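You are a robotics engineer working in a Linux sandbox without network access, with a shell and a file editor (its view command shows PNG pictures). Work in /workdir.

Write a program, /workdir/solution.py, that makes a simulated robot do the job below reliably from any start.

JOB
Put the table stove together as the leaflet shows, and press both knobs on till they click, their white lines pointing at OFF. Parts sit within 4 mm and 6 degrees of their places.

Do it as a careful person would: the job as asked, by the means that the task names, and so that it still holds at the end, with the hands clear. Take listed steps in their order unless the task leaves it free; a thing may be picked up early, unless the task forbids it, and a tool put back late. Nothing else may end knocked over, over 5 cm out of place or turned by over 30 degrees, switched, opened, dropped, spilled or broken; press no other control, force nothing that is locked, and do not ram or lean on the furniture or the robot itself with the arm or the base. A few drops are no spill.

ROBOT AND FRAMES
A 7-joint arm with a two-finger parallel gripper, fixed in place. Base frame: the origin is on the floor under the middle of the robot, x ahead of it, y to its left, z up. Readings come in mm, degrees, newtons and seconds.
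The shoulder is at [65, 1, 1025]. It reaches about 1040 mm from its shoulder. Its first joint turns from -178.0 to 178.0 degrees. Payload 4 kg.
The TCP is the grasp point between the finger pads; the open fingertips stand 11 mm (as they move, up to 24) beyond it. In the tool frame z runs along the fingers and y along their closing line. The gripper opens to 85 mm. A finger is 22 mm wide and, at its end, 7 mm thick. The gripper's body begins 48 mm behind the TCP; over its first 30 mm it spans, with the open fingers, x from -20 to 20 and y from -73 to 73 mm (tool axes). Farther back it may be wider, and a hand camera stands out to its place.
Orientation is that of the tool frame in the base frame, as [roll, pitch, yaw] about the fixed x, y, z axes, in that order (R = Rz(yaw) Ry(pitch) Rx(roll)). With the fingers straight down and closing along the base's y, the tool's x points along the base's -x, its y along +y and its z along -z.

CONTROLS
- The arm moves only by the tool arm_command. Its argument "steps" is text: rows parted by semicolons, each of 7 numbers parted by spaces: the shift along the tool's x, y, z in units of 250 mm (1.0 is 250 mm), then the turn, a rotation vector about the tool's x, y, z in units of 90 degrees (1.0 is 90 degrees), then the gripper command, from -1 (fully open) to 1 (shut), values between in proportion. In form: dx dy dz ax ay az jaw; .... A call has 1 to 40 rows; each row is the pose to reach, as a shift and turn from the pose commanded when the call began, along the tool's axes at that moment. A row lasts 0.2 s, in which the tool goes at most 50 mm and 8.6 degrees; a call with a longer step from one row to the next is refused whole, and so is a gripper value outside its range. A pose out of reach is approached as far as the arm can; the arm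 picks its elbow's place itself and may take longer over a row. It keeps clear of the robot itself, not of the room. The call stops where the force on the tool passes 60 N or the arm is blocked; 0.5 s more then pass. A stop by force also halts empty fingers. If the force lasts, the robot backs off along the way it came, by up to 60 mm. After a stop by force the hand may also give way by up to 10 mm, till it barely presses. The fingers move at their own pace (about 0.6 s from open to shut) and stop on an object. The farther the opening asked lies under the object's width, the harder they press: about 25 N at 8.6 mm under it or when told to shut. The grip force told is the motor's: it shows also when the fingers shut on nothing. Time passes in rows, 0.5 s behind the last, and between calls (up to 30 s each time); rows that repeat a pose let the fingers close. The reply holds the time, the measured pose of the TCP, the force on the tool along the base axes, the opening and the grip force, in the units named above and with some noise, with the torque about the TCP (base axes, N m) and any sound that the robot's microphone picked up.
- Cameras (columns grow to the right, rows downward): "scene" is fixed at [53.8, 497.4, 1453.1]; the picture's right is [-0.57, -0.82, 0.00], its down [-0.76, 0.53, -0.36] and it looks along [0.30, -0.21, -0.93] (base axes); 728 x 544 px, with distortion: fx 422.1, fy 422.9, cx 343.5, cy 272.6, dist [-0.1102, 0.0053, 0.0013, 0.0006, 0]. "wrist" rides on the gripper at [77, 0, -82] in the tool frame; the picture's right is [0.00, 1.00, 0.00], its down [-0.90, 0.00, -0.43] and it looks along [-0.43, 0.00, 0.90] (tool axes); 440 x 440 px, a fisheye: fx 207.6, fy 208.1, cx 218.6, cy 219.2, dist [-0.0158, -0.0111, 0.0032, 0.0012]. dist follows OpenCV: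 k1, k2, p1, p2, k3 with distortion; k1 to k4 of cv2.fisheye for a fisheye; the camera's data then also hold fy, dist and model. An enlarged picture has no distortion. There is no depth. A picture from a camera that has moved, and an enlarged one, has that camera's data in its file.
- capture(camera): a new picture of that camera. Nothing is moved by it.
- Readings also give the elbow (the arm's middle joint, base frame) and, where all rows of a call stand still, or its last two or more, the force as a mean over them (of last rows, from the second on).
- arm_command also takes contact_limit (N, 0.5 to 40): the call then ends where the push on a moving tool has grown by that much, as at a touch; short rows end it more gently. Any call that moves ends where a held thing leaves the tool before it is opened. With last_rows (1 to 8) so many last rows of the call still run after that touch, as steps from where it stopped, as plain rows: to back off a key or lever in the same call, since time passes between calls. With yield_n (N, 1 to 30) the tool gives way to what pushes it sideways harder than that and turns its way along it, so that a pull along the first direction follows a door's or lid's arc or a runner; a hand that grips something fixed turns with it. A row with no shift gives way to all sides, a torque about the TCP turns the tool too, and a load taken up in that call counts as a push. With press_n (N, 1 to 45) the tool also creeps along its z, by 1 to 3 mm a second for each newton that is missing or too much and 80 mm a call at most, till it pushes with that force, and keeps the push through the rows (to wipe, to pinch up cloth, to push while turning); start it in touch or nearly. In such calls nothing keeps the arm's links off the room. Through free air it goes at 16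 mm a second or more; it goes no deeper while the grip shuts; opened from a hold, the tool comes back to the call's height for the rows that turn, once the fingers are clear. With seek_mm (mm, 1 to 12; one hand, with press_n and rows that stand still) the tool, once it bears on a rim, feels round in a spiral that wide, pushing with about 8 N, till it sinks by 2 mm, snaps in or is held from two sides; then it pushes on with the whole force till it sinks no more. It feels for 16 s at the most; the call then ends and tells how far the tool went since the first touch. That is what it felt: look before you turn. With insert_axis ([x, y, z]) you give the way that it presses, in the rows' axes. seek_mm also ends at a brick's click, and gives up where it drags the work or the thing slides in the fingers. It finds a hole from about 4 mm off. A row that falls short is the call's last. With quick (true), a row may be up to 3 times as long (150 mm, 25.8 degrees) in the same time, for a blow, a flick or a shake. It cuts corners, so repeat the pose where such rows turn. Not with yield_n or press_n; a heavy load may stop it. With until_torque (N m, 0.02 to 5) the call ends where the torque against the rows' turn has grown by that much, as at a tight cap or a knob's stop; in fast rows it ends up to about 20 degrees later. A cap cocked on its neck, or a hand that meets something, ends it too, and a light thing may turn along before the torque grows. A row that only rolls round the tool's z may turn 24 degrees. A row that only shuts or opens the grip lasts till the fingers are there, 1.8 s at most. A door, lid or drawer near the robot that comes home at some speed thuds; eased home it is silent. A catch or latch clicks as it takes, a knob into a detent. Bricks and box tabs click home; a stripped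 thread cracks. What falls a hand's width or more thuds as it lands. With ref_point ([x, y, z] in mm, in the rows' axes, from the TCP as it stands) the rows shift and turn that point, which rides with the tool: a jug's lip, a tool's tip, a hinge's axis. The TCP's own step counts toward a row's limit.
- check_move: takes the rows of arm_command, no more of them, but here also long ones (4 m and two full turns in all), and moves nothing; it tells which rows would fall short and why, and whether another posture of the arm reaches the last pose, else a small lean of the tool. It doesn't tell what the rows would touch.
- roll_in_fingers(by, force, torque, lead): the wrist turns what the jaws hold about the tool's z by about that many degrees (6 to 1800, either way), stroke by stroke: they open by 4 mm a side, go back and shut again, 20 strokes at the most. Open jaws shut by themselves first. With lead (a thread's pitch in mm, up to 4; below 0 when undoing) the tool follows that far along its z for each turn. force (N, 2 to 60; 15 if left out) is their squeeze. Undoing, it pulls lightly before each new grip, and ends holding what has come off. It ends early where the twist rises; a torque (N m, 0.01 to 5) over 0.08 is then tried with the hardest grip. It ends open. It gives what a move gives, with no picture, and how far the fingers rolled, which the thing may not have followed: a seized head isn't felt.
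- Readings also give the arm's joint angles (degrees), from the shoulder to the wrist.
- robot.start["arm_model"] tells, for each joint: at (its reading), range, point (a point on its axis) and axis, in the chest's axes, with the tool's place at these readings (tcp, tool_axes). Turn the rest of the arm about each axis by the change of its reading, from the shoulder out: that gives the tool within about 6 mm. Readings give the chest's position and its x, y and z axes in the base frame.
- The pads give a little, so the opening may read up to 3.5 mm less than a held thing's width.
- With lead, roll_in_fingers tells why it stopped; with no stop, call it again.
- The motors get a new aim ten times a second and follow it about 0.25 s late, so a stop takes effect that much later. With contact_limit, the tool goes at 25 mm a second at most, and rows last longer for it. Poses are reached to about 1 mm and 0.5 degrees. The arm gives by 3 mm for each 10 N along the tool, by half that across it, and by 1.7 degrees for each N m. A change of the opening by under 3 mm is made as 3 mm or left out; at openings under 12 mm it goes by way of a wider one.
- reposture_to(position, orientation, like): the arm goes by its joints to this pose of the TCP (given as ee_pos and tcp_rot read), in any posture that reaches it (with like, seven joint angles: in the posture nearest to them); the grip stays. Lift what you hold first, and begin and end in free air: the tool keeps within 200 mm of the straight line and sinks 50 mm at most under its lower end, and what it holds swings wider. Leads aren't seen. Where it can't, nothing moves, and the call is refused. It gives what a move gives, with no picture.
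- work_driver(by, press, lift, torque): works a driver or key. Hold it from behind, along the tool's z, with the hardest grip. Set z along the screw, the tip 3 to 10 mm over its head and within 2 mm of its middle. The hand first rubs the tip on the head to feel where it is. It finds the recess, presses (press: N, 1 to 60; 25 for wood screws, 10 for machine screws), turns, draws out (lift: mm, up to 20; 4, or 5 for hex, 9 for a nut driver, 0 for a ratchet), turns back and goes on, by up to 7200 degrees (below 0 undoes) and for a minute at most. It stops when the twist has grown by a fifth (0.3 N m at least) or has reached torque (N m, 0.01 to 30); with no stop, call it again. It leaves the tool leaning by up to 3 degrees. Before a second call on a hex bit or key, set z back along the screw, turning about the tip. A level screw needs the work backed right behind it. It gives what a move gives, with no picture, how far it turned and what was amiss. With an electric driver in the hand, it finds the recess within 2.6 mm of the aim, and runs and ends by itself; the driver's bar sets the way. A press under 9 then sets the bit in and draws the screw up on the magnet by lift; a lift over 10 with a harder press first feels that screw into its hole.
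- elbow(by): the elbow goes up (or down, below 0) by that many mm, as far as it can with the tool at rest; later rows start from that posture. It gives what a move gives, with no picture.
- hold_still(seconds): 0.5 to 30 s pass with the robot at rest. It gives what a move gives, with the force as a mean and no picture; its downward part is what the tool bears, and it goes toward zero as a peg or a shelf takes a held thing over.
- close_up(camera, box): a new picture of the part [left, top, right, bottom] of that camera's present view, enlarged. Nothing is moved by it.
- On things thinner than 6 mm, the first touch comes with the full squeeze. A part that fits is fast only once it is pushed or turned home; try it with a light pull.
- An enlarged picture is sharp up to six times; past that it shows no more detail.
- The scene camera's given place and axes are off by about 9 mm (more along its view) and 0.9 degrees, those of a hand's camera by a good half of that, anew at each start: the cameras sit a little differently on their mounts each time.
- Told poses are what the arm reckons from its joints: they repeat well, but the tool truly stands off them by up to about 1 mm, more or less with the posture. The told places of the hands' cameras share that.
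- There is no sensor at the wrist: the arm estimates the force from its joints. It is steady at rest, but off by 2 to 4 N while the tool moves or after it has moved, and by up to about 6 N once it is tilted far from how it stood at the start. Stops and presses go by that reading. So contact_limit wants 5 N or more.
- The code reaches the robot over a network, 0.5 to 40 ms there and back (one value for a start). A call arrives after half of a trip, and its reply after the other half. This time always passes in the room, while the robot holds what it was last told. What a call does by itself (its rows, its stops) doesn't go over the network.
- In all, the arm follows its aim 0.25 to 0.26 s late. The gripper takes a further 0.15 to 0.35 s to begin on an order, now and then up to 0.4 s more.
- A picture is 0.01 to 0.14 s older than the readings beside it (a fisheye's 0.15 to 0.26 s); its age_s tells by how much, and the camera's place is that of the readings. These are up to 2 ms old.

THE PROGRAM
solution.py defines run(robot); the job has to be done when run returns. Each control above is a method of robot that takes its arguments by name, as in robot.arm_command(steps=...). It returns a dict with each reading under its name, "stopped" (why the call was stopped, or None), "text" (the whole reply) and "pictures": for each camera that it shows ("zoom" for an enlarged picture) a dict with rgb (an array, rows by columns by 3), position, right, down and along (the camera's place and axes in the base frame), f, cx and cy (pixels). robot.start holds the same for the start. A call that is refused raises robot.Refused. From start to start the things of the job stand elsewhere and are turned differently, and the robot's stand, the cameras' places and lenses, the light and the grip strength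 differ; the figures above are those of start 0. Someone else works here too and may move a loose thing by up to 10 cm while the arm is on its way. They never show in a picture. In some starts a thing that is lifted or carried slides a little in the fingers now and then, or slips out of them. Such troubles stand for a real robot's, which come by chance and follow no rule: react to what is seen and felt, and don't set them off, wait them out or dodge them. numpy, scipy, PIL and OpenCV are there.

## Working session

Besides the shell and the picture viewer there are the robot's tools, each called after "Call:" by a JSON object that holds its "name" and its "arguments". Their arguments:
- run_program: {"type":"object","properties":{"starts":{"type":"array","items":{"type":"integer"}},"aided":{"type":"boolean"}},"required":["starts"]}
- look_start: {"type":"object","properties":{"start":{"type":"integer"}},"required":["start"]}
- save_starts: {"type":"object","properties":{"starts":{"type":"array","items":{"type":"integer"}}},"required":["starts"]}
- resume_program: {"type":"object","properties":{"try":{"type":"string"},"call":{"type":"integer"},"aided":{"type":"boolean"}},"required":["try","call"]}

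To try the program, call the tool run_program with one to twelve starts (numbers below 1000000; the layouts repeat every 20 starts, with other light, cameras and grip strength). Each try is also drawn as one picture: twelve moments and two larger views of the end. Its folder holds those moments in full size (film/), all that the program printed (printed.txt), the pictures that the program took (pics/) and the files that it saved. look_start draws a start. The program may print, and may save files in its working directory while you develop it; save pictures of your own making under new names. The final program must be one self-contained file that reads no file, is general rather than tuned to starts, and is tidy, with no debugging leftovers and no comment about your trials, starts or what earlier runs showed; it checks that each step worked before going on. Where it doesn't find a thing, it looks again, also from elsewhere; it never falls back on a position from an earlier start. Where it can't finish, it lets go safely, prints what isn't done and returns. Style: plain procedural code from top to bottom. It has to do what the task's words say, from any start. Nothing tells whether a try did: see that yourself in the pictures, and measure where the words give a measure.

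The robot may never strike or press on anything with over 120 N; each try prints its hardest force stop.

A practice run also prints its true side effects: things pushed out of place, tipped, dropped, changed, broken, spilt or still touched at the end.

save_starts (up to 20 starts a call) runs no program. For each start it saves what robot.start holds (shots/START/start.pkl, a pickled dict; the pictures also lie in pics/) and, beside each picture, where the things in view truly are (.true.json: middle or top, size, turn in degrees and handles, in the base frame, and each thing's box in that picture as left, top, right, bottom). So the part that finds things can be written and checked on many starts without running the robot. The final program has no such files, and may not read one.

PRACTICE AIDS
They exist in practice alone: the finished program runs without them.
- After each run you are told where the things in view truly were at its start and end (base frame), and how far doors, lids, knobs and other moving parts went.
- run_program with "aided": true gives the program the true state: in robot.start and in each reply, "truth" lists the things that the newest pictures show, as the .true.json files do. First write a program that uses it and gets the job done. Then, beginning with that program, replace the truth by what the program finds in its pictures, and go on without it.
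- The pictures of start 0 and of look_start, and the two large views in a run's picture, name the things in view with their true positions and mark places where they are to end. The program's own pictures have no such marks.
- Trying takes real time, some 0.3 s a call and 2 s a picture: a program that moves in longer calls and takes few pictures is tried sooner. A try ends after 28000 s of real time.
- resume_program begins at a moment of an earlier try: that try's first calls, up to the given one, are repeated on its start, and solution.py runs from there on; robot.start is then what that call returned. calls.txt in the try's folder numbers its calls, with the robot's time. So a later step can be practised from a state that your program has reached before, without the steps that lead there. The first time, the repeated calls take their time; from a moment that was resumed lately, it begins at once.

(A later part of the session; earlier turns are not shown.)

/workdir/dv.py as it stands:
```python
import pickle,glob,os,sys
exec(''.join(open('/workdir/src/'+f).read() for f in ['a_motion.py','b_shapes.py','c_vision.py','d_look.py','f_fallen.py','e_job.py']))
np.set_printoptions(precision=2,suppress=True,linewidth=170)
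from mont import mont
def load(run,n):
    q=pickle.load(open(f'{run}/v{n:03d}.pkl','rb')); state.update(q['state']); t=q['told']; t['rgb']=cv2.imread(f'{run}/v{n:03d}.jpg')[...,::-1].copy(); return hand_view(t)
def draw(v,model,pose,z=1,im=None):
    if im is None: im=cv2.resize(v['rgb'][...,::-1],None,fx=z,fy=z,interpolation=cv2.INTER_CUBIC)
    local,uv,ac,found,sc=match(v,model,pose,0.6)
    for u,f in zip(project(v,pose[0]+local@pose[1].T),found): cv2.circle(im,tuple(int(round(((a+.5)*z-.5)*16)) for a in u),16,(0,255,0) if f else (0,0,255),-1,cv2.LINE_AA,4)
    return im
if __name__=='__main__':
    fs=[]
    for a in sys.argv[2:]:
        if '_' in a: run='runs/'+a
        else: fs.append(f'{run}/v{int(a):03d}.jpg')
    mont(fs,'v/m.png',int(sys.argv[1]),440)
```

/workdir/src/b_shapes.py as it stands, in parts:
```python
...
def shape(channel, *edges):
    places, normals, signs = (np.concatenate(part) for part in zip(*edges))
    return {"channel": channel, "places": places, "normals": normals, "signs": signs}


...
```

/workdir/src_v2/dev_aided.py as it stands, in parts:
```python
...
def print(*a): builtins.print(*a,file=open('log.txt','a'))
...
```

Call:
{"name": "run_program", "arguments": {"starts": [0,5,14,17,2,8], "aided": true}}

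```text
start 0: the program ran to its end; ended at 1049 s after 823 calls; force stops 0; side effects: none; picture: runs/020_start0/film.png
truly, at the start (base frame, mm): table stove middle [508.0, 479.0, 782.0], turned -46.0 degrees; drip tray middle [117.0, 695.0, 746.0], turned -61.0 degrees; large burner cup middle [173.0, 529.0, 756.0], turned 41.0 degrees; large burner head middle [257.0, 424.0, 749.0], turned -8.0 degrees; pan support middle [256.0, 853.0, 772.0], turned 63.0 degrees; drip tray middle [677.0, 94.0, 746.0], turned 42.0 degrees; small burner cup middle [504.0, 183.0, 756.0], turned 35.0 degrees; small burner head middle [433.0, 224.0, 749.0], turned -37.0 degrees; pan support middle [908.0, 300.0, 772.0], turned 52.0 degrees; simmer cap middle [286.0, 691.0, 749.0], turned -103.0 degrees; stove knob middle [328.0, 349.0, 753.0], turned 32.0 degrees; stove knob middle [393.0, 293.0, 753.0], turned 82.0 degrees
truly, at the end (base frame, mm): table stove middle [508.0, 479.0, 782.0], turned -46.0 degrees; drip tray middle [427.0, 603.0, 816.0], turned -91.0 degrees; large burner cup middle [427.0, 604.0, 828.0], turned -46.0 degrees; large burner head middle [428.0, 603.0, 847.0], turned -9.0 degrees; pan support middle [427.0, 604.0, 842.0], turned 45.0 degrees; drip tray middle [616.0, 411.0, 816.0], turned 64.0 degrees; small burner cup middle [615.0, 411.0, 828.0], turned 153.0 degrees; small burner head middle [616.0, 411.0, 847.0], turned 9.0 degrees; pan support middle [616.0, 412.0, 842.0], turned 44.0 degrees; simmer cap middle [427.0, 602.0, 865.0], turned -35.0 degrees; stove knob middle [401.0, 453.0, 824.0], turned -45.0 degrees; stove knob middle [464.0, 388.0, 824.0], turned -46.0 degrees; stove leaflet middle [765.0,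 670.0, 873.0], turned -48.0 degrees
The stove is put together, with both knobs at OFF.

start 5: the program ran to its end; ended at 643 s after 502 calls; force stops 0; side effects: none; picture: runs/020_start5/film.png
truly, at the start (base frame, mm): table stove middle [592.0, 456.0, 782.0], turned 137.0 degrees; drip tray middle [121.0, 649.0, 746.0], turned -33.0 degrees; large burner cup middle [240.0, 503.0, 756.0], turned 66.0 degrees; large burner head middle [290.0, 417.0, 749.0], turned -65.0 degrees; pan support middle [375.0, 810.0, 772.0], turned 64.0 degrees; drip tray middle [767.0, 69.0, 746.0], turned -108.0 degrees; small burner cup middle [374.0, 279.0, 756.0], turned 137.0 degrees; small burner head middle [475.0, 197.0, 749.0], turned -91.0 degrees; pan support middle [927.0, 211.0, 772.0], turned 61.0 degrees; simmer cap middle [432.0, 308.0, 749.0], turned -138.0 degrees; stove knob middle [392.0, 378.0, 753.0], turned 130.0 degrees; stove knob middle [532.0, 246.0, 753.0], turned -60.0 degrees
truly, at the end (base frame, mm): table stove middle [592.0, 456.0, 782.0], turned 137.0 degrees; drip tray middle [480.0, 519.0, 816.0], turned -44.0 degrees; large burner cup middle [678.0, 336.0, 828.0], turned 45.0 degrees; large burner head middle [679.0, 335.0, 847.0], turned -132.0 degrees; pan support middle [375.0, 810.0, 772.0], turned 64.0 degrees; drip tray middle [679.0, 335.0, 816.0], turned -82.0 degrees; small burner cup middle [480.0, 518.0, 828.0], turned -89.0 degrees; small burner head middle [564.0, 412.0, 834.0], turned -46.0 degrees; pan support middle [927.0, 211.0, 772.0], turned 61.0 degrees; simmer cap middle [432.0, 308.0, 749.0], turned -138.0 degrees; stove knob middle [392.0, 378.0, 753.0], turned 130.0 degrees; stove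 knob middle [532.0, 246.0, 753.0], turned -60.0 degrees; stove leaflet middle [791.0, 670.0, 873.0], turned -53.0 degrees
.py", line 1346, in run
    try: _run(_R(robot))
         ~~~~^^^^^^^^^^^
  File "solution.py", line 1271, in run
    assemble(robot)
    ~~~~~~~~^^^^^^^
  File "solution.py", line 1262, in assemble
    if not fit_part(robot, kind, at, [other for other, _ in STEPS[i:]].count(kind)):
           ~~~~~~~~^^^^^^^^^^^^^^^^^^^^^^^^^^^^^^^^^^^^^^^^^^^^^^^^^^^^^^^^^^^^^^^^
  File "solution.py", line 1370, in fit_part
    thing, plan = approach(robot, seek_part(robot, kind, None)[0], on_stove((0, 0)))
                                  ~~~~~~~~~~~~~~~~~~~~~~~~~~~~^^^
IndexError: list index out of range

start 14: the program ran to its end; ended at 164 s after 145 calls; force stops 0; side effects: none; picture: runs/020_start14/film.png
truly, at the start (base frame, mm): table stove middle [449.0, 584.0, 782.0], turned -44.0 degrees; drip tray middle [-20.0, 711.0, 746.0], turned -119.0 degrees; large burner cup middle [124.0, 550.0, 756.0], turned -142.0 degrees; large burner head middle [245.0, 485.0, 749.0], turned -50.0 degrees; pan support middle [165.0, 872.0, 772.0], turned -115.0 degrees; drip tray middle [710.0, 114.0, 746.0], turned -149.0 degrees; small burner cup middle [498.0, 228.0, 756.0], turned -157.0 degrees; small burner head middle [602.0, 250.0, 749.0], turned -14.0 degrees; pan support middle [886.0, 324.0, 772.0], turned 96.0 degrees; simmer cap middle [93.0, 612.0, 749.0], turned 56.0 degrees; stove knob middle [377.0, 403.0, 753.0], turned 127.0 degrees; stove knob middle [396.0, 287.0, 753.0], turned 155.0 degrees
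truly, at the end (base frame, mm): table stove middle [449.0, 584.0, 782.0], turned -44.0 degrees; drip tray middle [365.0, 707.0, 816.0], turned -144.0 degrees; large burner cup middle [124.0, 550.0, 756.0], turned -142.0 degrees; large burner head middle [245.0, 485.0, 749.0], turned -50.0 degrees; pan support middle [165.0, 872.0, 772.0], turned -115.0 degrees; drip tray middle [710.0, 114.0, 746.0], turned -149.0 degrees; small burner cup middle [498.0, 228.0, 756.0], turned -157.0 degrees; small burner head middle [602.0, 250.0, 749.0], turned -14.0 degrees; pan support middle [886.0, 324.0, 772.0], turned 96.0 degrees; simmer cap middle [93.0, 612.0, 749.0], turned 56.0 degrees; stove knob middle [377.0, 403.0, 753.0], turned 127.0 degrees; stove knob middle [396.0, 287.0, 753.0], turned 155.0 degrees
Not done: tray, large cup, small cup, large head, small head, cap, support, support, knob, knob

start 17: the program ran to its end; ended at 1450 s after 1133 calls; force stops 0; side effects: none; picture: runs/020_start17/film.png
truly, at the start (base frame, mm): table stove middle [484.0, 368.0, 782.0], turned -44.0 degrees; drip tray middle [94.0, 546.0, 746.0], turned 48.0 degrees; large burner cup middle [140.0, 394.0, 756.0], turned -56.0 degrees; large burner head middle [220.0, 307.0, 749.0], turned -146.0 degrees; pan support middle [265.0, 695.0, 772.0], turned 130.0 degrees; drip tray middle [670.0, 23.0, 746.0], turned 59.0 degrees; small burner cup middle [498.0, 68.0, 756.0], turned -62.0 degrees; small burner head middle [452.0, 130.0, 749.0], turned 149.0 degrees; pan support middle [881.0, 173.0, 772.0], turned -159.0 degrees; simmer cap middle [349.0, 230.0, 749.0], turned -130.0 degrees; stove knob middle [282.0, 253.0, 753.0], turned -127.0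 degrees; stove knob middle [357.0, 136.0, 753.0], turned 9.0 degrees
truly, at the end (base frame, mm): table stove middle [484.0, 368.0, 782.0], turned -44.0 degrees; drip tray middle [400.0, 491.0, 816.0], turned 42.0 degrees; large burner cup middle [401.0, 491.0, 828.0], turned -77.0 degrees; large burner head middle [400.0, 491.0, 847.0], turned 156.0 degrees; pan support middle [399.0, 491.0, 842.0], turned 135.0 degrees; drip tray middle [595.0, 303.0, 816.0], turned 88.0 degrees; small burner cup middle [594.0, 303.0, 828.0], turned -33.0 degrees; small burner head middle [595.0, 303.0, 847.0], turned 132.0 degrees; pan support middle [596.0, 303.0, 842.0], turned -134.0 degrees; simmer cap middle [401.0, 491.0, 858.0], turned -139.0 degrees; stove knob middle [378.0, 338.0, 824.0], turned -44.0 degrees; stove knob middle [509.0, 410.0, 822.0], turned -138.0 degrees
Not done: knob

start 2: the program ran to its end; ended at 1513 s after 1079 calls; force stops 0; side effects: none; picture: runs/020_start2/film.png
truly, at the start (base frame, mm): table stove middle [455.0, 521.0, 782.0], turned -52.0 degrees; drip tray middle [-27.0, 720.0, 746.0], turned -144.0 degrees; large burner cup middle [82.0, 563.0, 756.0], turned -86.0 degrees; large burner head middle [164.0, 476.0, 749.0], turned -63.0 degrees; pan support middle [214.0, 857.0, 772.0], turned -27.0 degrees; drip tray middle [631.0, 18.0, 746.0], turned -9.0 degrees; small burner cup middle [540.0, 133.0, 756.0], turned 158.0 degrees; small burner head middle [407.0, 263.0, 749.0], turned -45.0 degrees; pan support middle [828.0, 237.0, 772.0], turned 154.0 degrees; simmer cap middle [205.0, 413.0, 749.0], turned -61.0 degrees; stove knob middle [259.0, 345.0, 753.0], turned -153.0 degrees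; stove knob middle [329.0, 309.0, 753.0], turned -75.0 degrees
truly, at the end (base frame, mm): table stove middle [455.0, 521.0, 782.0], turned -52.0 degrees; drip tray middle [390.0, 654.0, 816.0], turned -148.0 degrees; large burner cup middle [444.0, 512.0, 831.0], turned -25.0 degrees; large burner head middle [451.0, 559.0, 819.0], turned 33.0 degrees; pan support middle [214.0, 857.0, 772.0], turned -27.0 degrees; drip tray middle [554.0, 440.0, 816.0], turned 11.0 degrees; small burner cup middle [540.0, 133.0, 756.0], turned 158.0 degrees; small burner head middle [407.0, 263.0, 749.0], turned -45.0 degrees; pan support middle [828.0, 237.0, 772.0], turned 154.0 degrees; simmer cap middle [205.0, 413.0, 749.0], turned -61.0 degrees; stove knob middle [259.0, 345.0, 753.0], turned -153.0 degrees; stove knob middle [329.0, 309.0, 753.0], turned -75.0 degrees; stove leaflet middle [674.0, 720.0, 873.0], turned -47.0 degrees
Not done: large cup, small cup, large head, small head, cap, support, support, knob, knob

start 8: the program ran to its end; ended at 829 s after 659 calls; force stops 0; side effects: none; picture: runs/020_start8/film.png
truly, at the start (base frame, mm): table stove middle [503.0, 438.0, 782.0], turned -51.0 degrees; drip tray middle [83.0, 589.0, 746.0], turned 166.0 degrees; large burner cup middle [179.0, 433.0, 756.0], turned -43.0 degrees; large burner head middle [241.0, 378.0, 749.0], turned -30.0 degrees; pan support middle [263.0, 813.0, 772.0], turned 1.0 degrees; drip tray middle [683.0, 35.0, 746.0], turned 171.0 degrees; small burner cup middle [510.0, 109.0, 756.0], turned -133.0 degrees; small burner head middle [454.0, 175.0, 749.0], turned -38.0 degrees; pan support middle [870.0, 187.0, 772.0], turned -102.0 degrees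; simmer cap middle [305.0, 309.0, 749.0], turned -49.0 degrees; stove knob middle [366.0, 289.0, 753.0], turned -29.0 degrees; stove knob middle [414.0, 236.0, 753.0], turned -75.0 degrees
truly, at the end (base frame, mm): table stove middle [503.0, 438.0, 782.0], turned -51.0 degrees; drip tray middle [435.0, 570.0, 816.0], turned 138.0 degrees; large burner cup middle [434.0, 570.0, 828.0], turned -144.0 degrees; large burner head middle [435.0, 570.0, 847.0], turned -71.0 degrees; pan support middle [604.0, 361.0, 842.0], turned -51.0 degrees; drip tray middle [604.0, 362.0, 816.0], turned -164.0 degrees; small burner cup middle [604.0, 361.0, 828.0], turned -100.0 degrees; small burner head middle [604.0, 361.0, 847.0], turned -101.0 degrees; pan support middle [434.0, 570.0, 842.0], turned -51.0 degrees; simmer cap middle [435.0, 571.0, 858.0], turned -32.0 degrees; stove knob middle [394.0, 421.0, 824.0], turned -51.0 degrees; stove knob middle [451.0, 352.0, 824.0], turned -51.0 degrees
The stove is put together, with both knobs at OFF.
```

```bash
cd /workdir && echo == 14; tail -42 runs/020_start14/log.txt | cut -c1-250; echo == 0; grep -n "" runs/020_start0/log.txt | grep -A28 "TIPPED cap" | tail -42 | cut -c1-230
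```

```text
== 14
 [77 p30] take  -> True 
  [81 p31] check_hold  -> True [-1.7 -0.2 27.2] tilt [0. 0. 0.] q 0.98 gap 49.6
  [82 p32] measure (large tube [363.9 705.4 810.1]y-43.7t0.0 6) -> ([364.1 705.3 809.9]y-43.7t0.0 1.00) 
  [88 p32] lower  -> -0.22 [364.5 706.4 809.7] F[-0.9 -0.4  5.4]
 [88 p32] set_in_place  -> True 
  [92 p33] measure (tray [363.9 705.4 810.1]y-43.7t0.0 8) -> ([364.6 705.8 810. ]y-49.7t0.2 0.96) 
 [92 p33] inspect  -> <tray [364.6 705.8 810. ]y-49.7t0.2 s0.96> 
[92 p33] fit_part  -> True 
[92 p33] > fit_part (tray (135.00 29.70) 1)
  [97 p35] measure (tray [165.5 871.1 740.1]y0.0t0.0 3) -> ([163.4 870.7 740.1]y0.0t0.0 0.35) 
 [97 p35] look_around  -> None support[164, 872]0.77 cap[93, 612]0.84 large head[242, 488]0.68 large cup[124, 550]0.59
  [101 p37] measure (tray [161.  866.  740.1]y0.0t0.0 3) -> ([161.4 867.4 738.9]y0.0t0.0 0.46) 
 [101 p37] look_around  -> None support[164, 872]0.77 cap[93, 612]0.82 large head[242, 488]0.68 large cup[124, 550]0.59
 [102 p37] SHORT [242.2 381.4 951.7] [  2.1 609.7 951.3] [116.0, 40.7, 28.1, 70.2, -7.3, 62.7, -46.6] out of reach, approached as far as the arm can: row 1 (row 1: the arm would meet the robot's body; short by 37.0 mm and 0.0 degrees) joints allow a 
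  [105 p39] measure (tray [161.2 866.5 740.1]y0.0t0.0 3) -> ([161.5 868.1 738.1]y0.0t0.0 0.47) 
 [105 p39] look_around  -> None support[164, 872]0.77 cap[93, 612]0.84 large head[242, 488]0.68 large cup[123, 551]0.62
 [106 p39] SHORT [480.9 153.5 951.7] [  2.1 608.8 951.5] [116.0, 40.5, 28.1, 70.5, -7.3, 62.6, -46.7] out of reach, approached as far as the arm can: row 1 (row 1: the arm would meet the robot's body; short by 38.0 mm and 0.0 degrees) joints allow a 
  [109 p41] measure (tray [161.4 866.6 740.1]y0.0t0.0 3) -> ([161.6 868.3 738.1]y0.0t0.0 0.48) 
 [109 p41] look_around  -> None support[164, 872]0.77 cap[93, 613]0.83 large head[242, 488]0.68 large cup[123, 551]0.61
 [110 p41] SHORT [658.  295.5 951.7] [  2.1 608.8 951.3] [116.0, 40.6, 28.1, 70.5, -7.3, 62.6, -46.7] out of reach, approached as far as the arm can: row 1 (row 1: the arm would meet the robot's body; short by 38.0 mm and 0.0 degrees) joints allow a 
  [113 p43] measure (tray [161.3 866.5 740.1]y0.0t0.0 3) -> ([161.6 868.1 738.3]y0.0t0.0 0.47) 
 [113 p43] look_around  -> None support[164, 872]0.77 cap[93, 612]0.84 large head[242, 490]0.69 large cup[124, 550]0.60
 [114 p43] SHORT [376.9 522.4 951.7] [  2.1 608.8 951.3] [116.0, 40.6, 28.1, 70.5, -7.3, 62.6, -46.7] out of reach, approached as far as the arm can: row 1 (row 1: the arm would meet the robot's body; short by 38.0 mm and 0.0 degrees) joints allow a 
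  [117 p45] measure (tray [160.3 865.5 740.1]y0.0t0.0 3) -> ([161.5 868.3 738.2]y0.0t0.0 0.47) 
 [117 p45] look_around  -> None support[164, 872]0.77 cap[93, 612]0.84 large head[242, 490]0.69 large cup[123, 550]0.60
 [118 p45] SHORT [ 60.3 451.4 951.7] [  2.1 608.8 951.3] [116.0, 40.6, 28.1, 70.5, -7.3, 62.6, -46.7] out of reach, approached as far as the arm can: row 1 (row 1: the arm would meet the robot's body; short by 34.0 mm and 0.0 degrees) joints allow a 
  [121 p47] measure (tray [160.3 865.5 740.1]y0.0t0.0 3) -> ([161.6 868.3 738.2]y0.0t0.0 0.47) 
 [121 p47] look_around  -> None support[164, 872]0.77 cap[93, 612]0.84 large head[242, 490]0.69 large cup[123, 550]0.60
 [122 p47] SHORT [299.6 180.8 976. ] [  2.1 608.8 951.3] [116.0, 40.6, 28.1, 70.5, -7.3, 62.6, -46.7] out of reach, approached as far as the arm can: row 1 (row 1: the arm would meet the robot's body; short by 37.0 mm and 1.0 degrees) joints allow a 
  [125 p49] measure (tray [160.3 865.5 740.1]y0.0t0.0 3) -> ([161.6 868.3 738.1]y0.0t0.0 0.47) 
 [125 p49] look_around  -> None support[164, 872]0.77 cap[93, 612]0.83 large head[242, 490]0.69 large cup[123, 550]0.61
 [126 p49] SHORT [342.2 409.6 951.7] [  2.1 608.8 951.3] [116.0, 40.6, 28.1, 70.5, -7.3, 62.6, -46.7] out of reach, approached as far as the arm can: row 1 (row 1: the arm would meet the robot's body; short by 30.0 mm and 7.0 degrees) joints allow a 
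  [129 p51] measure (tray [160.3 865.5 740.1]y0.0t0.0 3) -> ([161.6 868.3 738.1]y0.0t0.0 0.47) 
 [129 p51] look_around  -> None support[164, 872]0.77 cap[93, 612]0.84 large head[241, 490]0.69 large cup[123, 550]0.61
  [133 p53] measure (tray [162.4 865.1 740.1]y0.0t0.0 3) -> ([162.3 865.9 740.1]y0.0t0.0 0.30) 
 [133 p53] look_around  -> None support[165, 870]0.67 cap[94, 612]0.84 large head[241, 490]0.69 large cup[124, 550]0.64
 [137 p54] look_around  -> None support[165, 870]0.67 cap[94, 612]0.84 small head[600, 250]0.79 large head[241, 490]0.69 knob[395, 287]0.72 small cup[496, 229]0.66 large cup[124, 550]0.64 knob[376, 404]0.65
 [138 p54] SHORT [260.1 890.6 938. ] [289.5 814.7 939.4] [87.5, 77.3, 55.3, 2.3, -19.4, 78.6, -58.8] ut of reach, approached as far as the arm can: row 18 (row 18: joint 4 at its end (1 is at the shoulder); short by 42.0 mm and 6.0 degrees) joints al
 [140 p55] look_around  -> None support[165, 870]0.67 cap[94, 612]0.84 small head[600, 250]0.79 large head[241, 490]0.69 knob[395, 287]0.72 small cup[496, 229]0.66 large cup[124, 550]0.64 knob[376, 404]0.65
 [143 p56] look_around  -> None support[165, 870]0.67 cap[94, 612]0.84 small head[600, 250]0.79 large head[241, 490]0.69 knob[395, 287]0.72 small cup[496, 229]0.66 large cup[124, 550]0.64 knob[376, 404]0.65
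[143 p56] fit_part  -> False 
[145 p56] END 164.3 cpu 24
== 0
178:[498 p133] TIPPED cap 90 None [('simmer cap', [457.0, 440.0, 823.0], 57)]
179:[498 p133] > fit_part (cap (-135.00 29.70) 1)
180: [498 p133] plan_grip  -> (44.24 6 58.59) 
181: [502 p134] look_around  -> None support[907, 299]0.67 support[256, 851]0.66 knob[327, 350]0.75 knob[393, 293]0.72
182: [503 p135] measure (cap [457.2 438.5 809.7]y0.0t0.0 12) -> ([459.4 442.  807.3]y-0.9t14.6 0.89) 
183: [503 p135] plan_grip  -> (44.24 6 58.59) 
184:  [507 p136] measure (cap [459.4 442.  807.3]y-0.9t14.6 4) -> ([460.7 442.5 811.9]y1.7t10.6 0.77) 
185:  [518 p137] check_hold  -> True [-1.   0.9 30.5] tilt [0.9 5.6 0.1] q 0.97 gap 28.1
186: [518 p137] take  -> True 
187:  [522 p138] check_hold  -> True [-1.7  0.9 31.4] tilt [ 0.  -1.2 -0. ] q 1.00 gap 28.1
188:  [523 p139] measure (large head [428.3 603.4 837.7]y-45.8t0.0 6) -> ([428.8 603.4 837.5]y-44.7t0.0 0.98) 
189:  [528 p139] lower  -> 7.58 [429.2 603.7 856.2] F[-1.8  2.8 -0.2]
190:  [530 p140] check_hold  -> True [-3.8  0.9 39.1] tilt [ 0.3 -0.1  0. ] q 0.67 gap 28.1
191: [530 p140] set_in_place  -> True 
192: [532 p140] SHORT [429.4 605.  952.4] [428.1 603.8 943.7] [58.6, 71.4, -25.2, 2.4, 25.8, 104.8, -0.9] out of reach, approached as far as the arm can: row 4 (row 4: joint 4 at its end (1 is at the shoulder); short by 9.0 mm and
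193:  [534 p141] measure (cap [428.3 603.4 848.7]y-45.8t0.0 8) -> ([428.2 602.1 852.1]y-51.8t0.1 0.91) 
194: [534 p141] inspect  -> <cap [428.2 602.1 852.1]y-51.8t0.1 s0.91> 
195:[534 p141] fit_part  -> True 
196:[534 p141] > fit_part (support (-135.00 29.70) 2)
197: [534 p141] plan_grip  -> (108.00 30 89.24) 
198: [538 p142] look_around  -> None support[256, 854]0.74 support[907, 299]0.67 knob[327, 350]0.75 knob[393, 293]0.72
199: [539 p143] measure (support [255.9 851.4 739.7]y18.0t0.0 12) -> ([256.5 852.9 738.8]y18.4t0.2 0.81) 
200: [539 p143] plan_grip  -> (108.37 30 89.24) 
201:  [543 p144] measure (support [256.5 852.9 738.8]y18.4t0.2 4) -> ([256.3 852.7 739.3]y18.4t0.2 0.71) 
202:  [554 p145] check_hold  -> True [16.9  1.1 90.8] tilt [ 0.3 -0.2  0.2] q 0.71 gap 4.9
203: [554 p145] take  -> True 
204:  [558 p146] check_hold  -> True [17.2  1.2 90.9] tilt [-0.2 -0.3 -0.1] q 0.72 gap 4.9
205:  [559 p147] measure (tray [428.3 603.4 809.7]y-45.8t0.0 6) -> ([428.1 602.1 809.6]y-45.8t0.0 0.76) 
206:  [565 p147] lower  -> -0.16 [428.3 603.3 809.5] F[-2.3 -0.1 -2.7]
```

```bash
cd /workdir && sed -n 1,16p runs/020_start14/log.txt | cut -c1-330; head -22 runs/020_start14/joints.txt; grep -h SHORT runs/01[347]*/log.txt | cut -c1-250 | head; echo; sed -n 160,178p runs/020_start0/log.txt | cut -c1-200; python3 dv.py 4 020_start0 131 135 136 137 138 139 140 141
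```

```text
[2 p0] move_by_joints ([ 394.8  533.6 1051.6]) -> None [66.1, 38.8, 17.2, 51.4, -9.7, 81.1, -6.5]
[6 p3] see_stove () -> True [443.9 587.5 812.7]y-44.0t0.0
[44 p21] calibrate () -> True [441.  590.7 810.1]y-43.7t0.0 [-2.2, 0.41, 2.63, 0.29, -0.26, -0.35]
[48 p22] look_around  -> None support[163, 872]0.76
[51 p23] look_around  -> None support[163, 872]0.76 cap[93, 612]0.84 tray[-21, 712]0.63 large head[241, 488]0.67 large cup[124, 550]0.60
[52 p23] SHORT [242.2 381.4 951.7] [  3.1 609.7 951.8] [115.6, 40.5, 27.4, 70.5, -6.7, 62.4, -46.7] out of reach, approached as far as the arm can: row 1 (row 1: the arm would meet the robot's body; short by 37.0 mm and 0.0 degrees) joints allow a turn about the tool's z of:
[54 p24] look_around  -> None support[163, 872]0.76 cap[93, 612]0.84 tray[-21, 712]0.63 large head[241, 488]0.68 large cup[124, 550]0.59
[55 p24] SHORT [480.9 153.5 951.7] [  3.1 609.7 951.8] [115.6, 40.5, 27.4, 70.5, -6.7, 62.4, -46.7] out of reach, approached as far as the arm can: row 1 (row 1: the arm would meet the robot's body; short by 39.0 mm and 0.0 degrees) joints allow a turn about the tool's z of:
[57 p25] look_around  -> None support[163, 872]0.76 cap[93, 612]0.84 tray[-21, 712]0.63 large head[241, 488]0.68 large cup[124, 550]0.60
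[58 p25] SHORT [658.  295.5 951.7] [  3.1 609.7 951.8] [115.6, 40.5, 27.4, 70.5, -6.7, 62.4, -46.7] out of reach, approached as far as the arm can: row 1 (row 1: the arm would meet the robot's body; short by 38.0 mm and 0.0 degrees) joints allow a turn about the tool's z of:
[60 p26] look_around  -> None support[163, 872]0.76 cap[93, 612]0.84 tray[-21, 712]0.63 large head[242, 488]0.68 large cup[124, 550]0.59
[60 p26] > fit_part (tray (-135.00 29.70) 2)
 [60 p26] plan_grip  -> (91.32 15 66.69) 
 [64 p27] look_around  -> None support[163, 872]0.76 tray[-21, 712]0.68 cap[93, 612]0.84 large head[242, 488]0.68 large cup[124, 550]0.59
 [65 p28] measure (tray [-20.7 711.9 740.1]y0.0t0.0 12) -> ([-20.8 710.4 739.9]y-0.0t0.1 0.92) 
 [65 p28] plan_grip  -> (91.32 15 66.69) 
7 [86.3, 34.7, 39.0, 92.2, -27.1, 36.9, 6.9] [379.1 519.1 936.8]
12 [83.8, 29.2, 26.9, 110.6, -35.5, -0.7, 16.7] [385.4 527.3 946.1]
17 [71.0, 45.8, 26.9, 62.3, -19.6, 80.7, 0.1] [351.8 492.4 930.1]
18 [71.0, 47.4, 26.6, 63.4, -19.7, 78.9, -0.4] [351.  492.1 908. ]
23 [70.9, 46.1, 26.6, 61.6, -19.1, 81.7, -0.9] [350.6 491.4 929.6]
24 [85.4, 52.6, 51.5, 59.6, -28.8, 82.2, -87.5] [360.2 515.2 929.7]
25 [85.1, 53.8, 50.6, 60.7, -29.3, 80.6, -87.1] [359.9 514.6 910. ]
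30 [84.7, 52.7, 50.7, 58.7, -28.5, 83.2, -87.6] [359.6 514.9 930.4]
31 [60.4, 38.8, 9.9, 73.5, -14.8, 61.9, 53.5] [370.  507.6 929.9]
32 [53.2, 42.8, 0.4, 65.5, -11.0, 70.9, 87.1] [371.2 505.5 930.2]
33 [53.0, 44.0, 0.1, 67.2, -11.0, 67.9, 87.4] [372.2 506.3 909.6]
38 [53.1, 43.0, 0.1, 65.2, -10.6, 71.0, 86.6] [371.8 505.6 929.9]
39 [53.3, 40.3, -13.9, 70.8, 9.8, 69.9, 144.1] [336.  489.  930.7]
40 [52.9, 40.5, -14.0, 71.1, 9.4, 69.6, 144.3] [335.7 487.8 927. ]
45 [81.4, 48.3, 11.7, 59.0, -19.3, 48.9, 22.9] [208.7 733.8 936. ]
46 [100.1, 65.4, 39.3, 30.5, -13.3, 62.1, -40.6] [163.1 819.5 939.4]
49 [115.9, 40.2, 27.6, 71.1, -6.5, 61.8, -46.9] [  3.6 608.4 951.8]
52 [115.6, 40.5, 27.4, 70.5, -6.7, 62.4, -46.7] [  3.1 609.7 951.8]
55 [115.6, 40.5, 27.4, 70.5, -6.7, 62.4, -46.7] [  3.1 609.7 951.8]
58 [115.6, 40.5, 27.4, 70.5, -6.7, 62.4, -46.7] [  3.1 609.7 951.8]
61 [100.5, 50.3, 9.2, 51.8, -7.0, 63.5, -2.1] [-19.9 706.1 929.9]
62 [101.3, 54.9, 9.9, 58.8, -8.4, 52.1, -0.8] [-21.3 706.5 842. ]
 [406 p95] SHORT [403.9 454.7 915.6] [403.5 455.  909.1] [58.1, 50.0, 16.1, 56.0, -14.0, 85.9, 0.3] joints allow a turn about the tool's z of: [190.0, -200.0]
 [453 p102] SHORT [467.8 391.6 913.9] [467.6 391.7 906.1] [51.8, 51.2, 19.6, 55.1, -13.8, 87.7, 9.3] joints allow a turn about the tool's z of: [200.0, -190.0]
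 [421 p100] SHORT [316.4 457.9 912.4] [316.8 458.2 905.7] [55.9, 29.7, -9.1, 96.4, 10.7, 42.5, -19.8] joints allow a turn about the tool's z of: [220.0, -240.0]
 [466 p107] SHORT [386.1 400.8 912.3] [386.2 401.2 905.8] [40.2, 29.9, -15.0, 96.6, 10.5, 43.7, -8.6] joints allow a turn about the tool's z of: [230.0, -230.0]
 [414 p97] SHORT [348.6 511.1 912.3] [347.4 511.3 905.7] [64.3, 53.7, 13.1, 48.7, -11.7, 89.9, -16.2] joints allow a turn about the tool's z of: [170.0, -210.0]
 [459 p104] SHORT [396.7 432.9 912.7] [396.8 432.6 905. ] [61.2, 31.9, 11.7, 92.4, -5.1, 44.0, -11.1] joints allow a turn about the tool's z of: [210.0, -240.0]
 [415 p99] SHORT [346.9 405.6 912.8] [347.3 406.  906.7] [55.4, 40.3, 3.0, 75.2, -3.2, 75.6, -7.3] joints allow a turn about the tool's z of: [210.0, -230.0]
 [461 p106] SHORT [404.6 336.3 911.2] [405.3 337.4 904.8] [47.5, 24.6, 4.2, 104.9, -2.3, 38.6, 3.1] joints allow a turn about the tool's z of: [230.0, -230.0]
[3 p0] SHORT [ 610.6  452.1 1050. ] [ 560.3  285.8 1048.3] [175.4, -51.6, 95.7, 65.4, 56.3, 93.6, -27.6] out of reach, approached as far as the arm can: row 1 (row 1: joint 1 at its end (1 is at the shoulder); short by 8.0 mm and 3.0 degrees)
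 [7 p2] SHORT [ 560.2  285.8 1068.9] [ 560.3  285.4 1053.9] [175.6, -51.3, 95.7, 64.6, 56.1, 94.3, -27.1] out of reach, approached as far as the arm can: row 1 (row 1: joint 1 at its end (1 is at the shoulder); short by 15.0 mm and 0.0 degrees)

  [454 p124] check_hold  -> True [ 0.1  1.2 29.4] tilt [-0.1 -0.1 -0. ] q 0.87 gap 46.4
 [454 p124] take  -> True 
  [458 p125] check_hold  -> True [-0.6  1.1 29.4] tilt [-0.   0.3 -0. ] q 0.94 gap 46.4
  [459 p126] measure (small cup [616.6 410.  811.7]y-45.8t0.0 6) -> ([615.9 410.1 811.7]y-45.8t0.0 0.92) 
  [465 p126] lower  -> 0.43 [616.6 410.  838.1] F[-2.9  0.8  0.1]
 [465 p126] set_in_place  -> True 
  [469 p127] measure (small head [616.6 410.  837.7]y-45.8t0.0 8) -> ([616.8 410.3 837.7]y-46.4t0.1 0.98) 
 [469 p127] inspect  -> <small head [616.8 410.3 837.7]y-46.4t0.1 s0.98> 
[469 p127] fit_part  -> True 
[469 p127] plan_grip  -> (134.24 12 47.75) 
[473 p128] look_around  -> None support[907, 299]0.67 support[256, 851]0.66 cap[286, 690]0.77 knob[393, 294]0.74 knob[328, 349]0.65
[474 p129] measure (cap [287.  690.2 739.7]y0.0t0.0 12) -> ([286.7 690.4 739.4]y-0.0t0.5 0.95) 
[474 p129] plan_grip  -> (134.24 12 47.75) 
[490 p129] turn_up  -> [458.8 445.8 823.4] [39.8, 58.5, -26.9, 43.6, 21.6, 91.7, -9.8]
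 [495 p131] measure (cap [456.8 439.7 809.7]y0.0t0.0 3) -> ([457.2 438.5 809.7]y0.0t0.0 0.61) 
 [496 p132] measure (cap [335.8 351.7 739.7]y0.0t0.0 3) -> ([336.2 349.9 739.7]y0.0t0.0 0.00) 
 [497 p133] measure (cap [395.3 303.2 739.7]y0.0t0.0 3) -> ([395.5 299.9 739.7]y0.0t0.0 0.00) 
[497 p133] look_around  -> None support[907, 299]0.67 support[256, 851]0.66 cap[457, 439]0.91 knob[327, 350]0.75 knob[393, 293]0.72
[498 p133] TIPPED cap 90 None [('simmer cap', [457.0, 440.0, 823.0], 57)]
```

View /workdir/v/m.png

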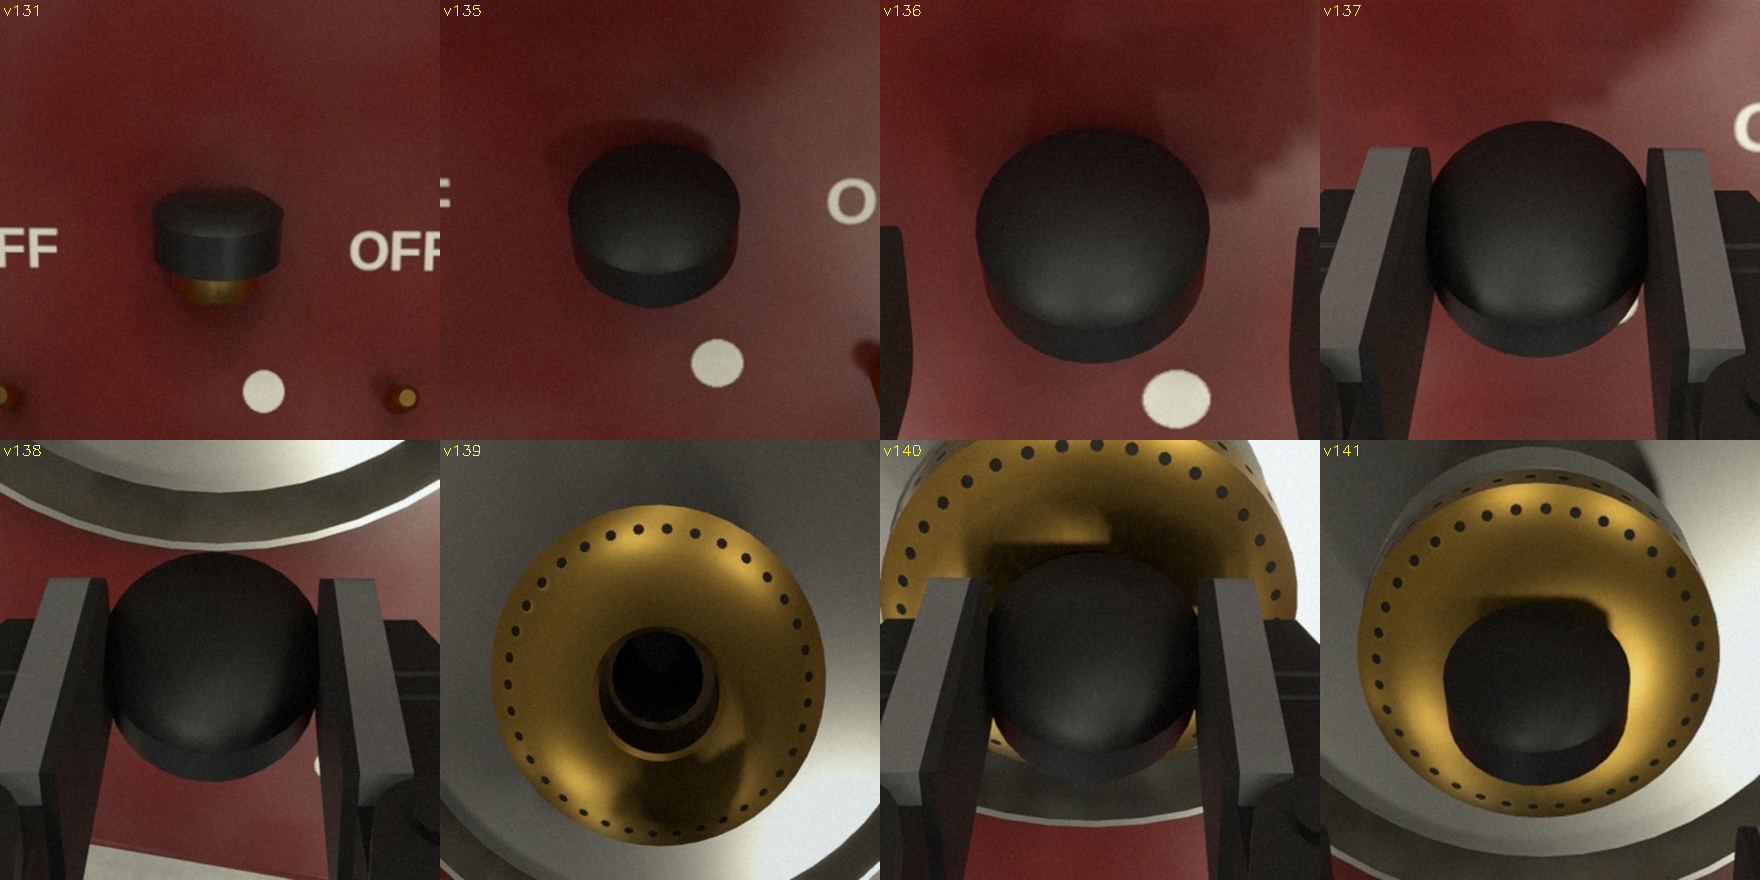

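```bash
cd /workdir && ls runs/020_start14/film; python3 -c "
import cv2,glob
f=sorted(glob.glob('runs/020_start14/film/*'))
import numpy as np
ims=[cv2.imread(x) for x in (f[4],f[9])]
h=min(i.shape[0] for i in ims)
cv2.imwrite('v/m.png',np.hstack([i[:h] for i in ims])); print(ims[0].shape)
"; grep -c "robot's body" runs/*/log.txt | grep -v ":0"; grep -h "^scene\|\"position\"" runs/020_start14/pics/000_scene.json | head -3;  python3 -c "
import json; print(json.load(open('runs/020_start14/pics/000_scene.json')))" | cut -c1-200
```

```text
00_0s.png
01_8s.png
02_23s.png
03_37s.png
04_50s.png
05_69s.png
06_80s.png
07_97s.png
08_110s.png
09_123s.png
10_151s.png
11_164s.png
(400, 640, 3)
runs/020_start14/log.txt:10
runs/020_start17/log.txt:3
runs/020_start8/log.txt:3
{"position": [399.5, 646.6, 1452.7], "right": [-0.9899, 0.1419, 0.0], "down": [0.1366, 0.9531, -0.27], "along": [-0.0383, -0.2673, -0.9629], "f": 398.3, "cx": 343.5, "cy": 272.6, "fy": 399.1, "dist": [-0.1102, 0.0053, 0.0013, 0.0006, 0], "model": "radial", "age_s": 0.121}
{'position': [399.5, 646.6, 1452.7], 'right': [-0.9899, 0.1419, 0.0], 'down': [0.1366, 0.9531, -0.27], 'along': [-0.0383, -0.2673, -0.9629], 'f': 398.3, 'cx': 343.5, 'cy': 272.6, 'fy': 399.1, 'dist': 
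```

View /workdir/v/m.png

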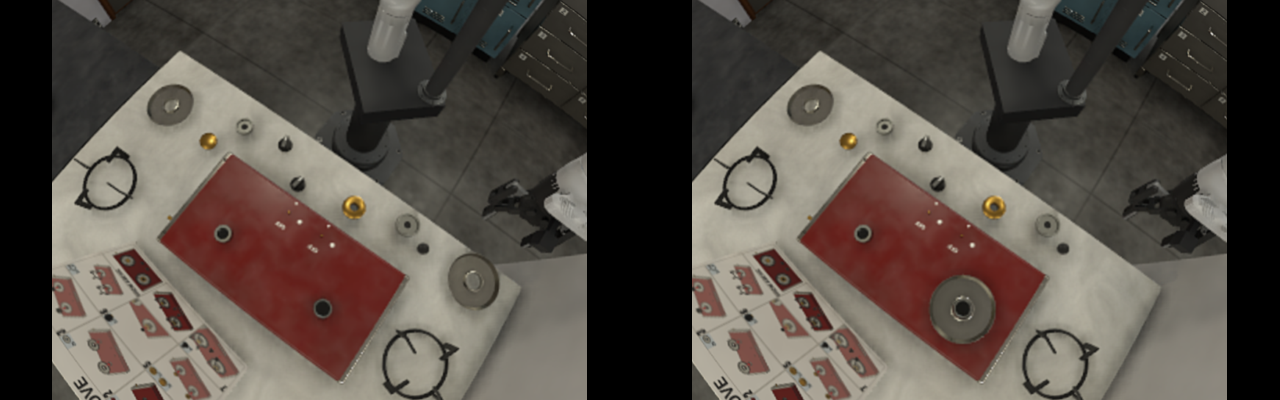

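```bash
cd /workdir && grep -h -B2 "robot's body" runs/020_start17/log.txt runs/020_start8/log.txt | cut -c1-260; python3 -c "
import cv2,glob,numpy as np
ims=[cv2.imread(f'runs/{r}/pics/000_scene.png') for r in ('020_start14','020_start17','020_start8','020_start0')]
cv2.imwrite('v/m.png',np.vstack([np.hstack(ims[:2]),np.hstack(ims[2:])]))
"; for r in 013_start14 014_start34 017_start104; do ls -d runs/$r 2>/dev/null; done; ls -d runs/*start{14,34,54,74}; sed -n 14,20p runs/01[34]*_start{14,34,54,74}/joints.txt 2>/dev/null
```

```text
[134 p42] measure (large cup [140.4 394.8 740.2]y0.0t0.0 12) -> ([140.  394.  739.9]y0.0t0.4 0.97) 
[134 p42] plan_grip  -> (76.02 0 42.00) 
 [137 p42] SHORT [131.2 388.9 859. ] [134.1 390.8 930.3] [73.9, 21.6, -43.9, 135.4, 84.7, 56.3, -140.6] out of reach, approached as far as the arm can: row 1 (row 1: the arm would meet the robot's body; short by 18.0 mm and 5.0 degrees) joints allow a turn abo
 [139 p42] SHORT [131.2 388.9 770. ] [134.1 390.8 930.4] [73.9, 21.6, -43.9, 135.4, 84.7, 56.3, -140.6] out of reach, approached as far as the arm can: row 1 (row 1: the arm would meet the robot's body; short by 5.0 mm and 1.0 degrees) joints allow a turn abou
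 [140 p42] SHORT [ 134.1  390.8 1019.4] [132.7 390.6 955.4] [54.3, 57.4, -98.9, 132.7, 86.3, 110.1, -141.7] out of reach, approached as far as the arm can: row 2 (row 2: the arm would meet the robot's body; short by 5.0 mm and 0.0 degrees) joints allow a turn 
--
[374 p93] measure (cap [304.6 310.6 739.9]y0.0t0.0 12) -> ([304.9 308.5 739.5]y0.0t0.2 0.97) 
[374 p93] plan_grip  -> (38.94 0 45.67) 
 [377 p93] SHORT [290.6 308.5 821.2] [290.3 308.2 846.6] [111.1, 47.3, 19.4, 133.1, 79.7, 46.0, -175.9] out of reach, approached as far as the arm can: row 4 (row 4: the arm would meet the robot's body; short by 4.0 mm and 0.0 degrees) joints allow a turn abou
 [379 p93] SHORT [290.6 308.5 763.2] [290.  308.4 846.8] [111.0, 47.2, 19.4, 133.1, 79.7, 46.1, -175.9] out of reach, approached as far as the arm can: row 1 (row 1: the arm would meet the robot's body; short by 4.0 mm and 0.0 degrees) joints allow a turn abou
 [380 p93] SHORT [290.  308.4 904.8] [289.8 308.5 891.2] [111.0, 38.7, 19.3, 133.1, 75.0, 49.7, -165.9] out of reach, approached as far as the arm can: row 4 (row 4: the arm would meet the robot's body; short by 13.0 mm and 0.0 degrees) joints allow a turn abo
runs/017_start104
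runs/009_start14
runs/011_start34
runs/013_start54
runs/014_start74
runs/020_start14
40 [42.5, 44.7, -35.9, 70.4, 25.3, 72.8, 133.7] [336.2 488.2 926.3]
45 [72.9, 48.6, -7.5, 58.7, 0.0, 47.5, 12.6] [206.5 732.6 934.3]
46 [96.6, 63.9, 21.6, 30.2, 5.4, 61.9, -46.3] [161.4 818.1 939.2]
49 [106.8, 38.7, 9.8, 71.1, 6.9, 61.3, -56.1] [  2.4 608.  949.6]
52 [69.4, 12.8, 0.9, 113.3, 8.6, 40.4, -27.8] [241.5 381.  950.7]
55 [21.4, 16.8, 9.5, 108.2, -16.7, 44.2, 44.9] [481.5 152.9 948.7]
58 [28.0, 43.3, 9.7, 62.0, -14.3, 62.0, 30.0] [658.  294.  950.2]
```

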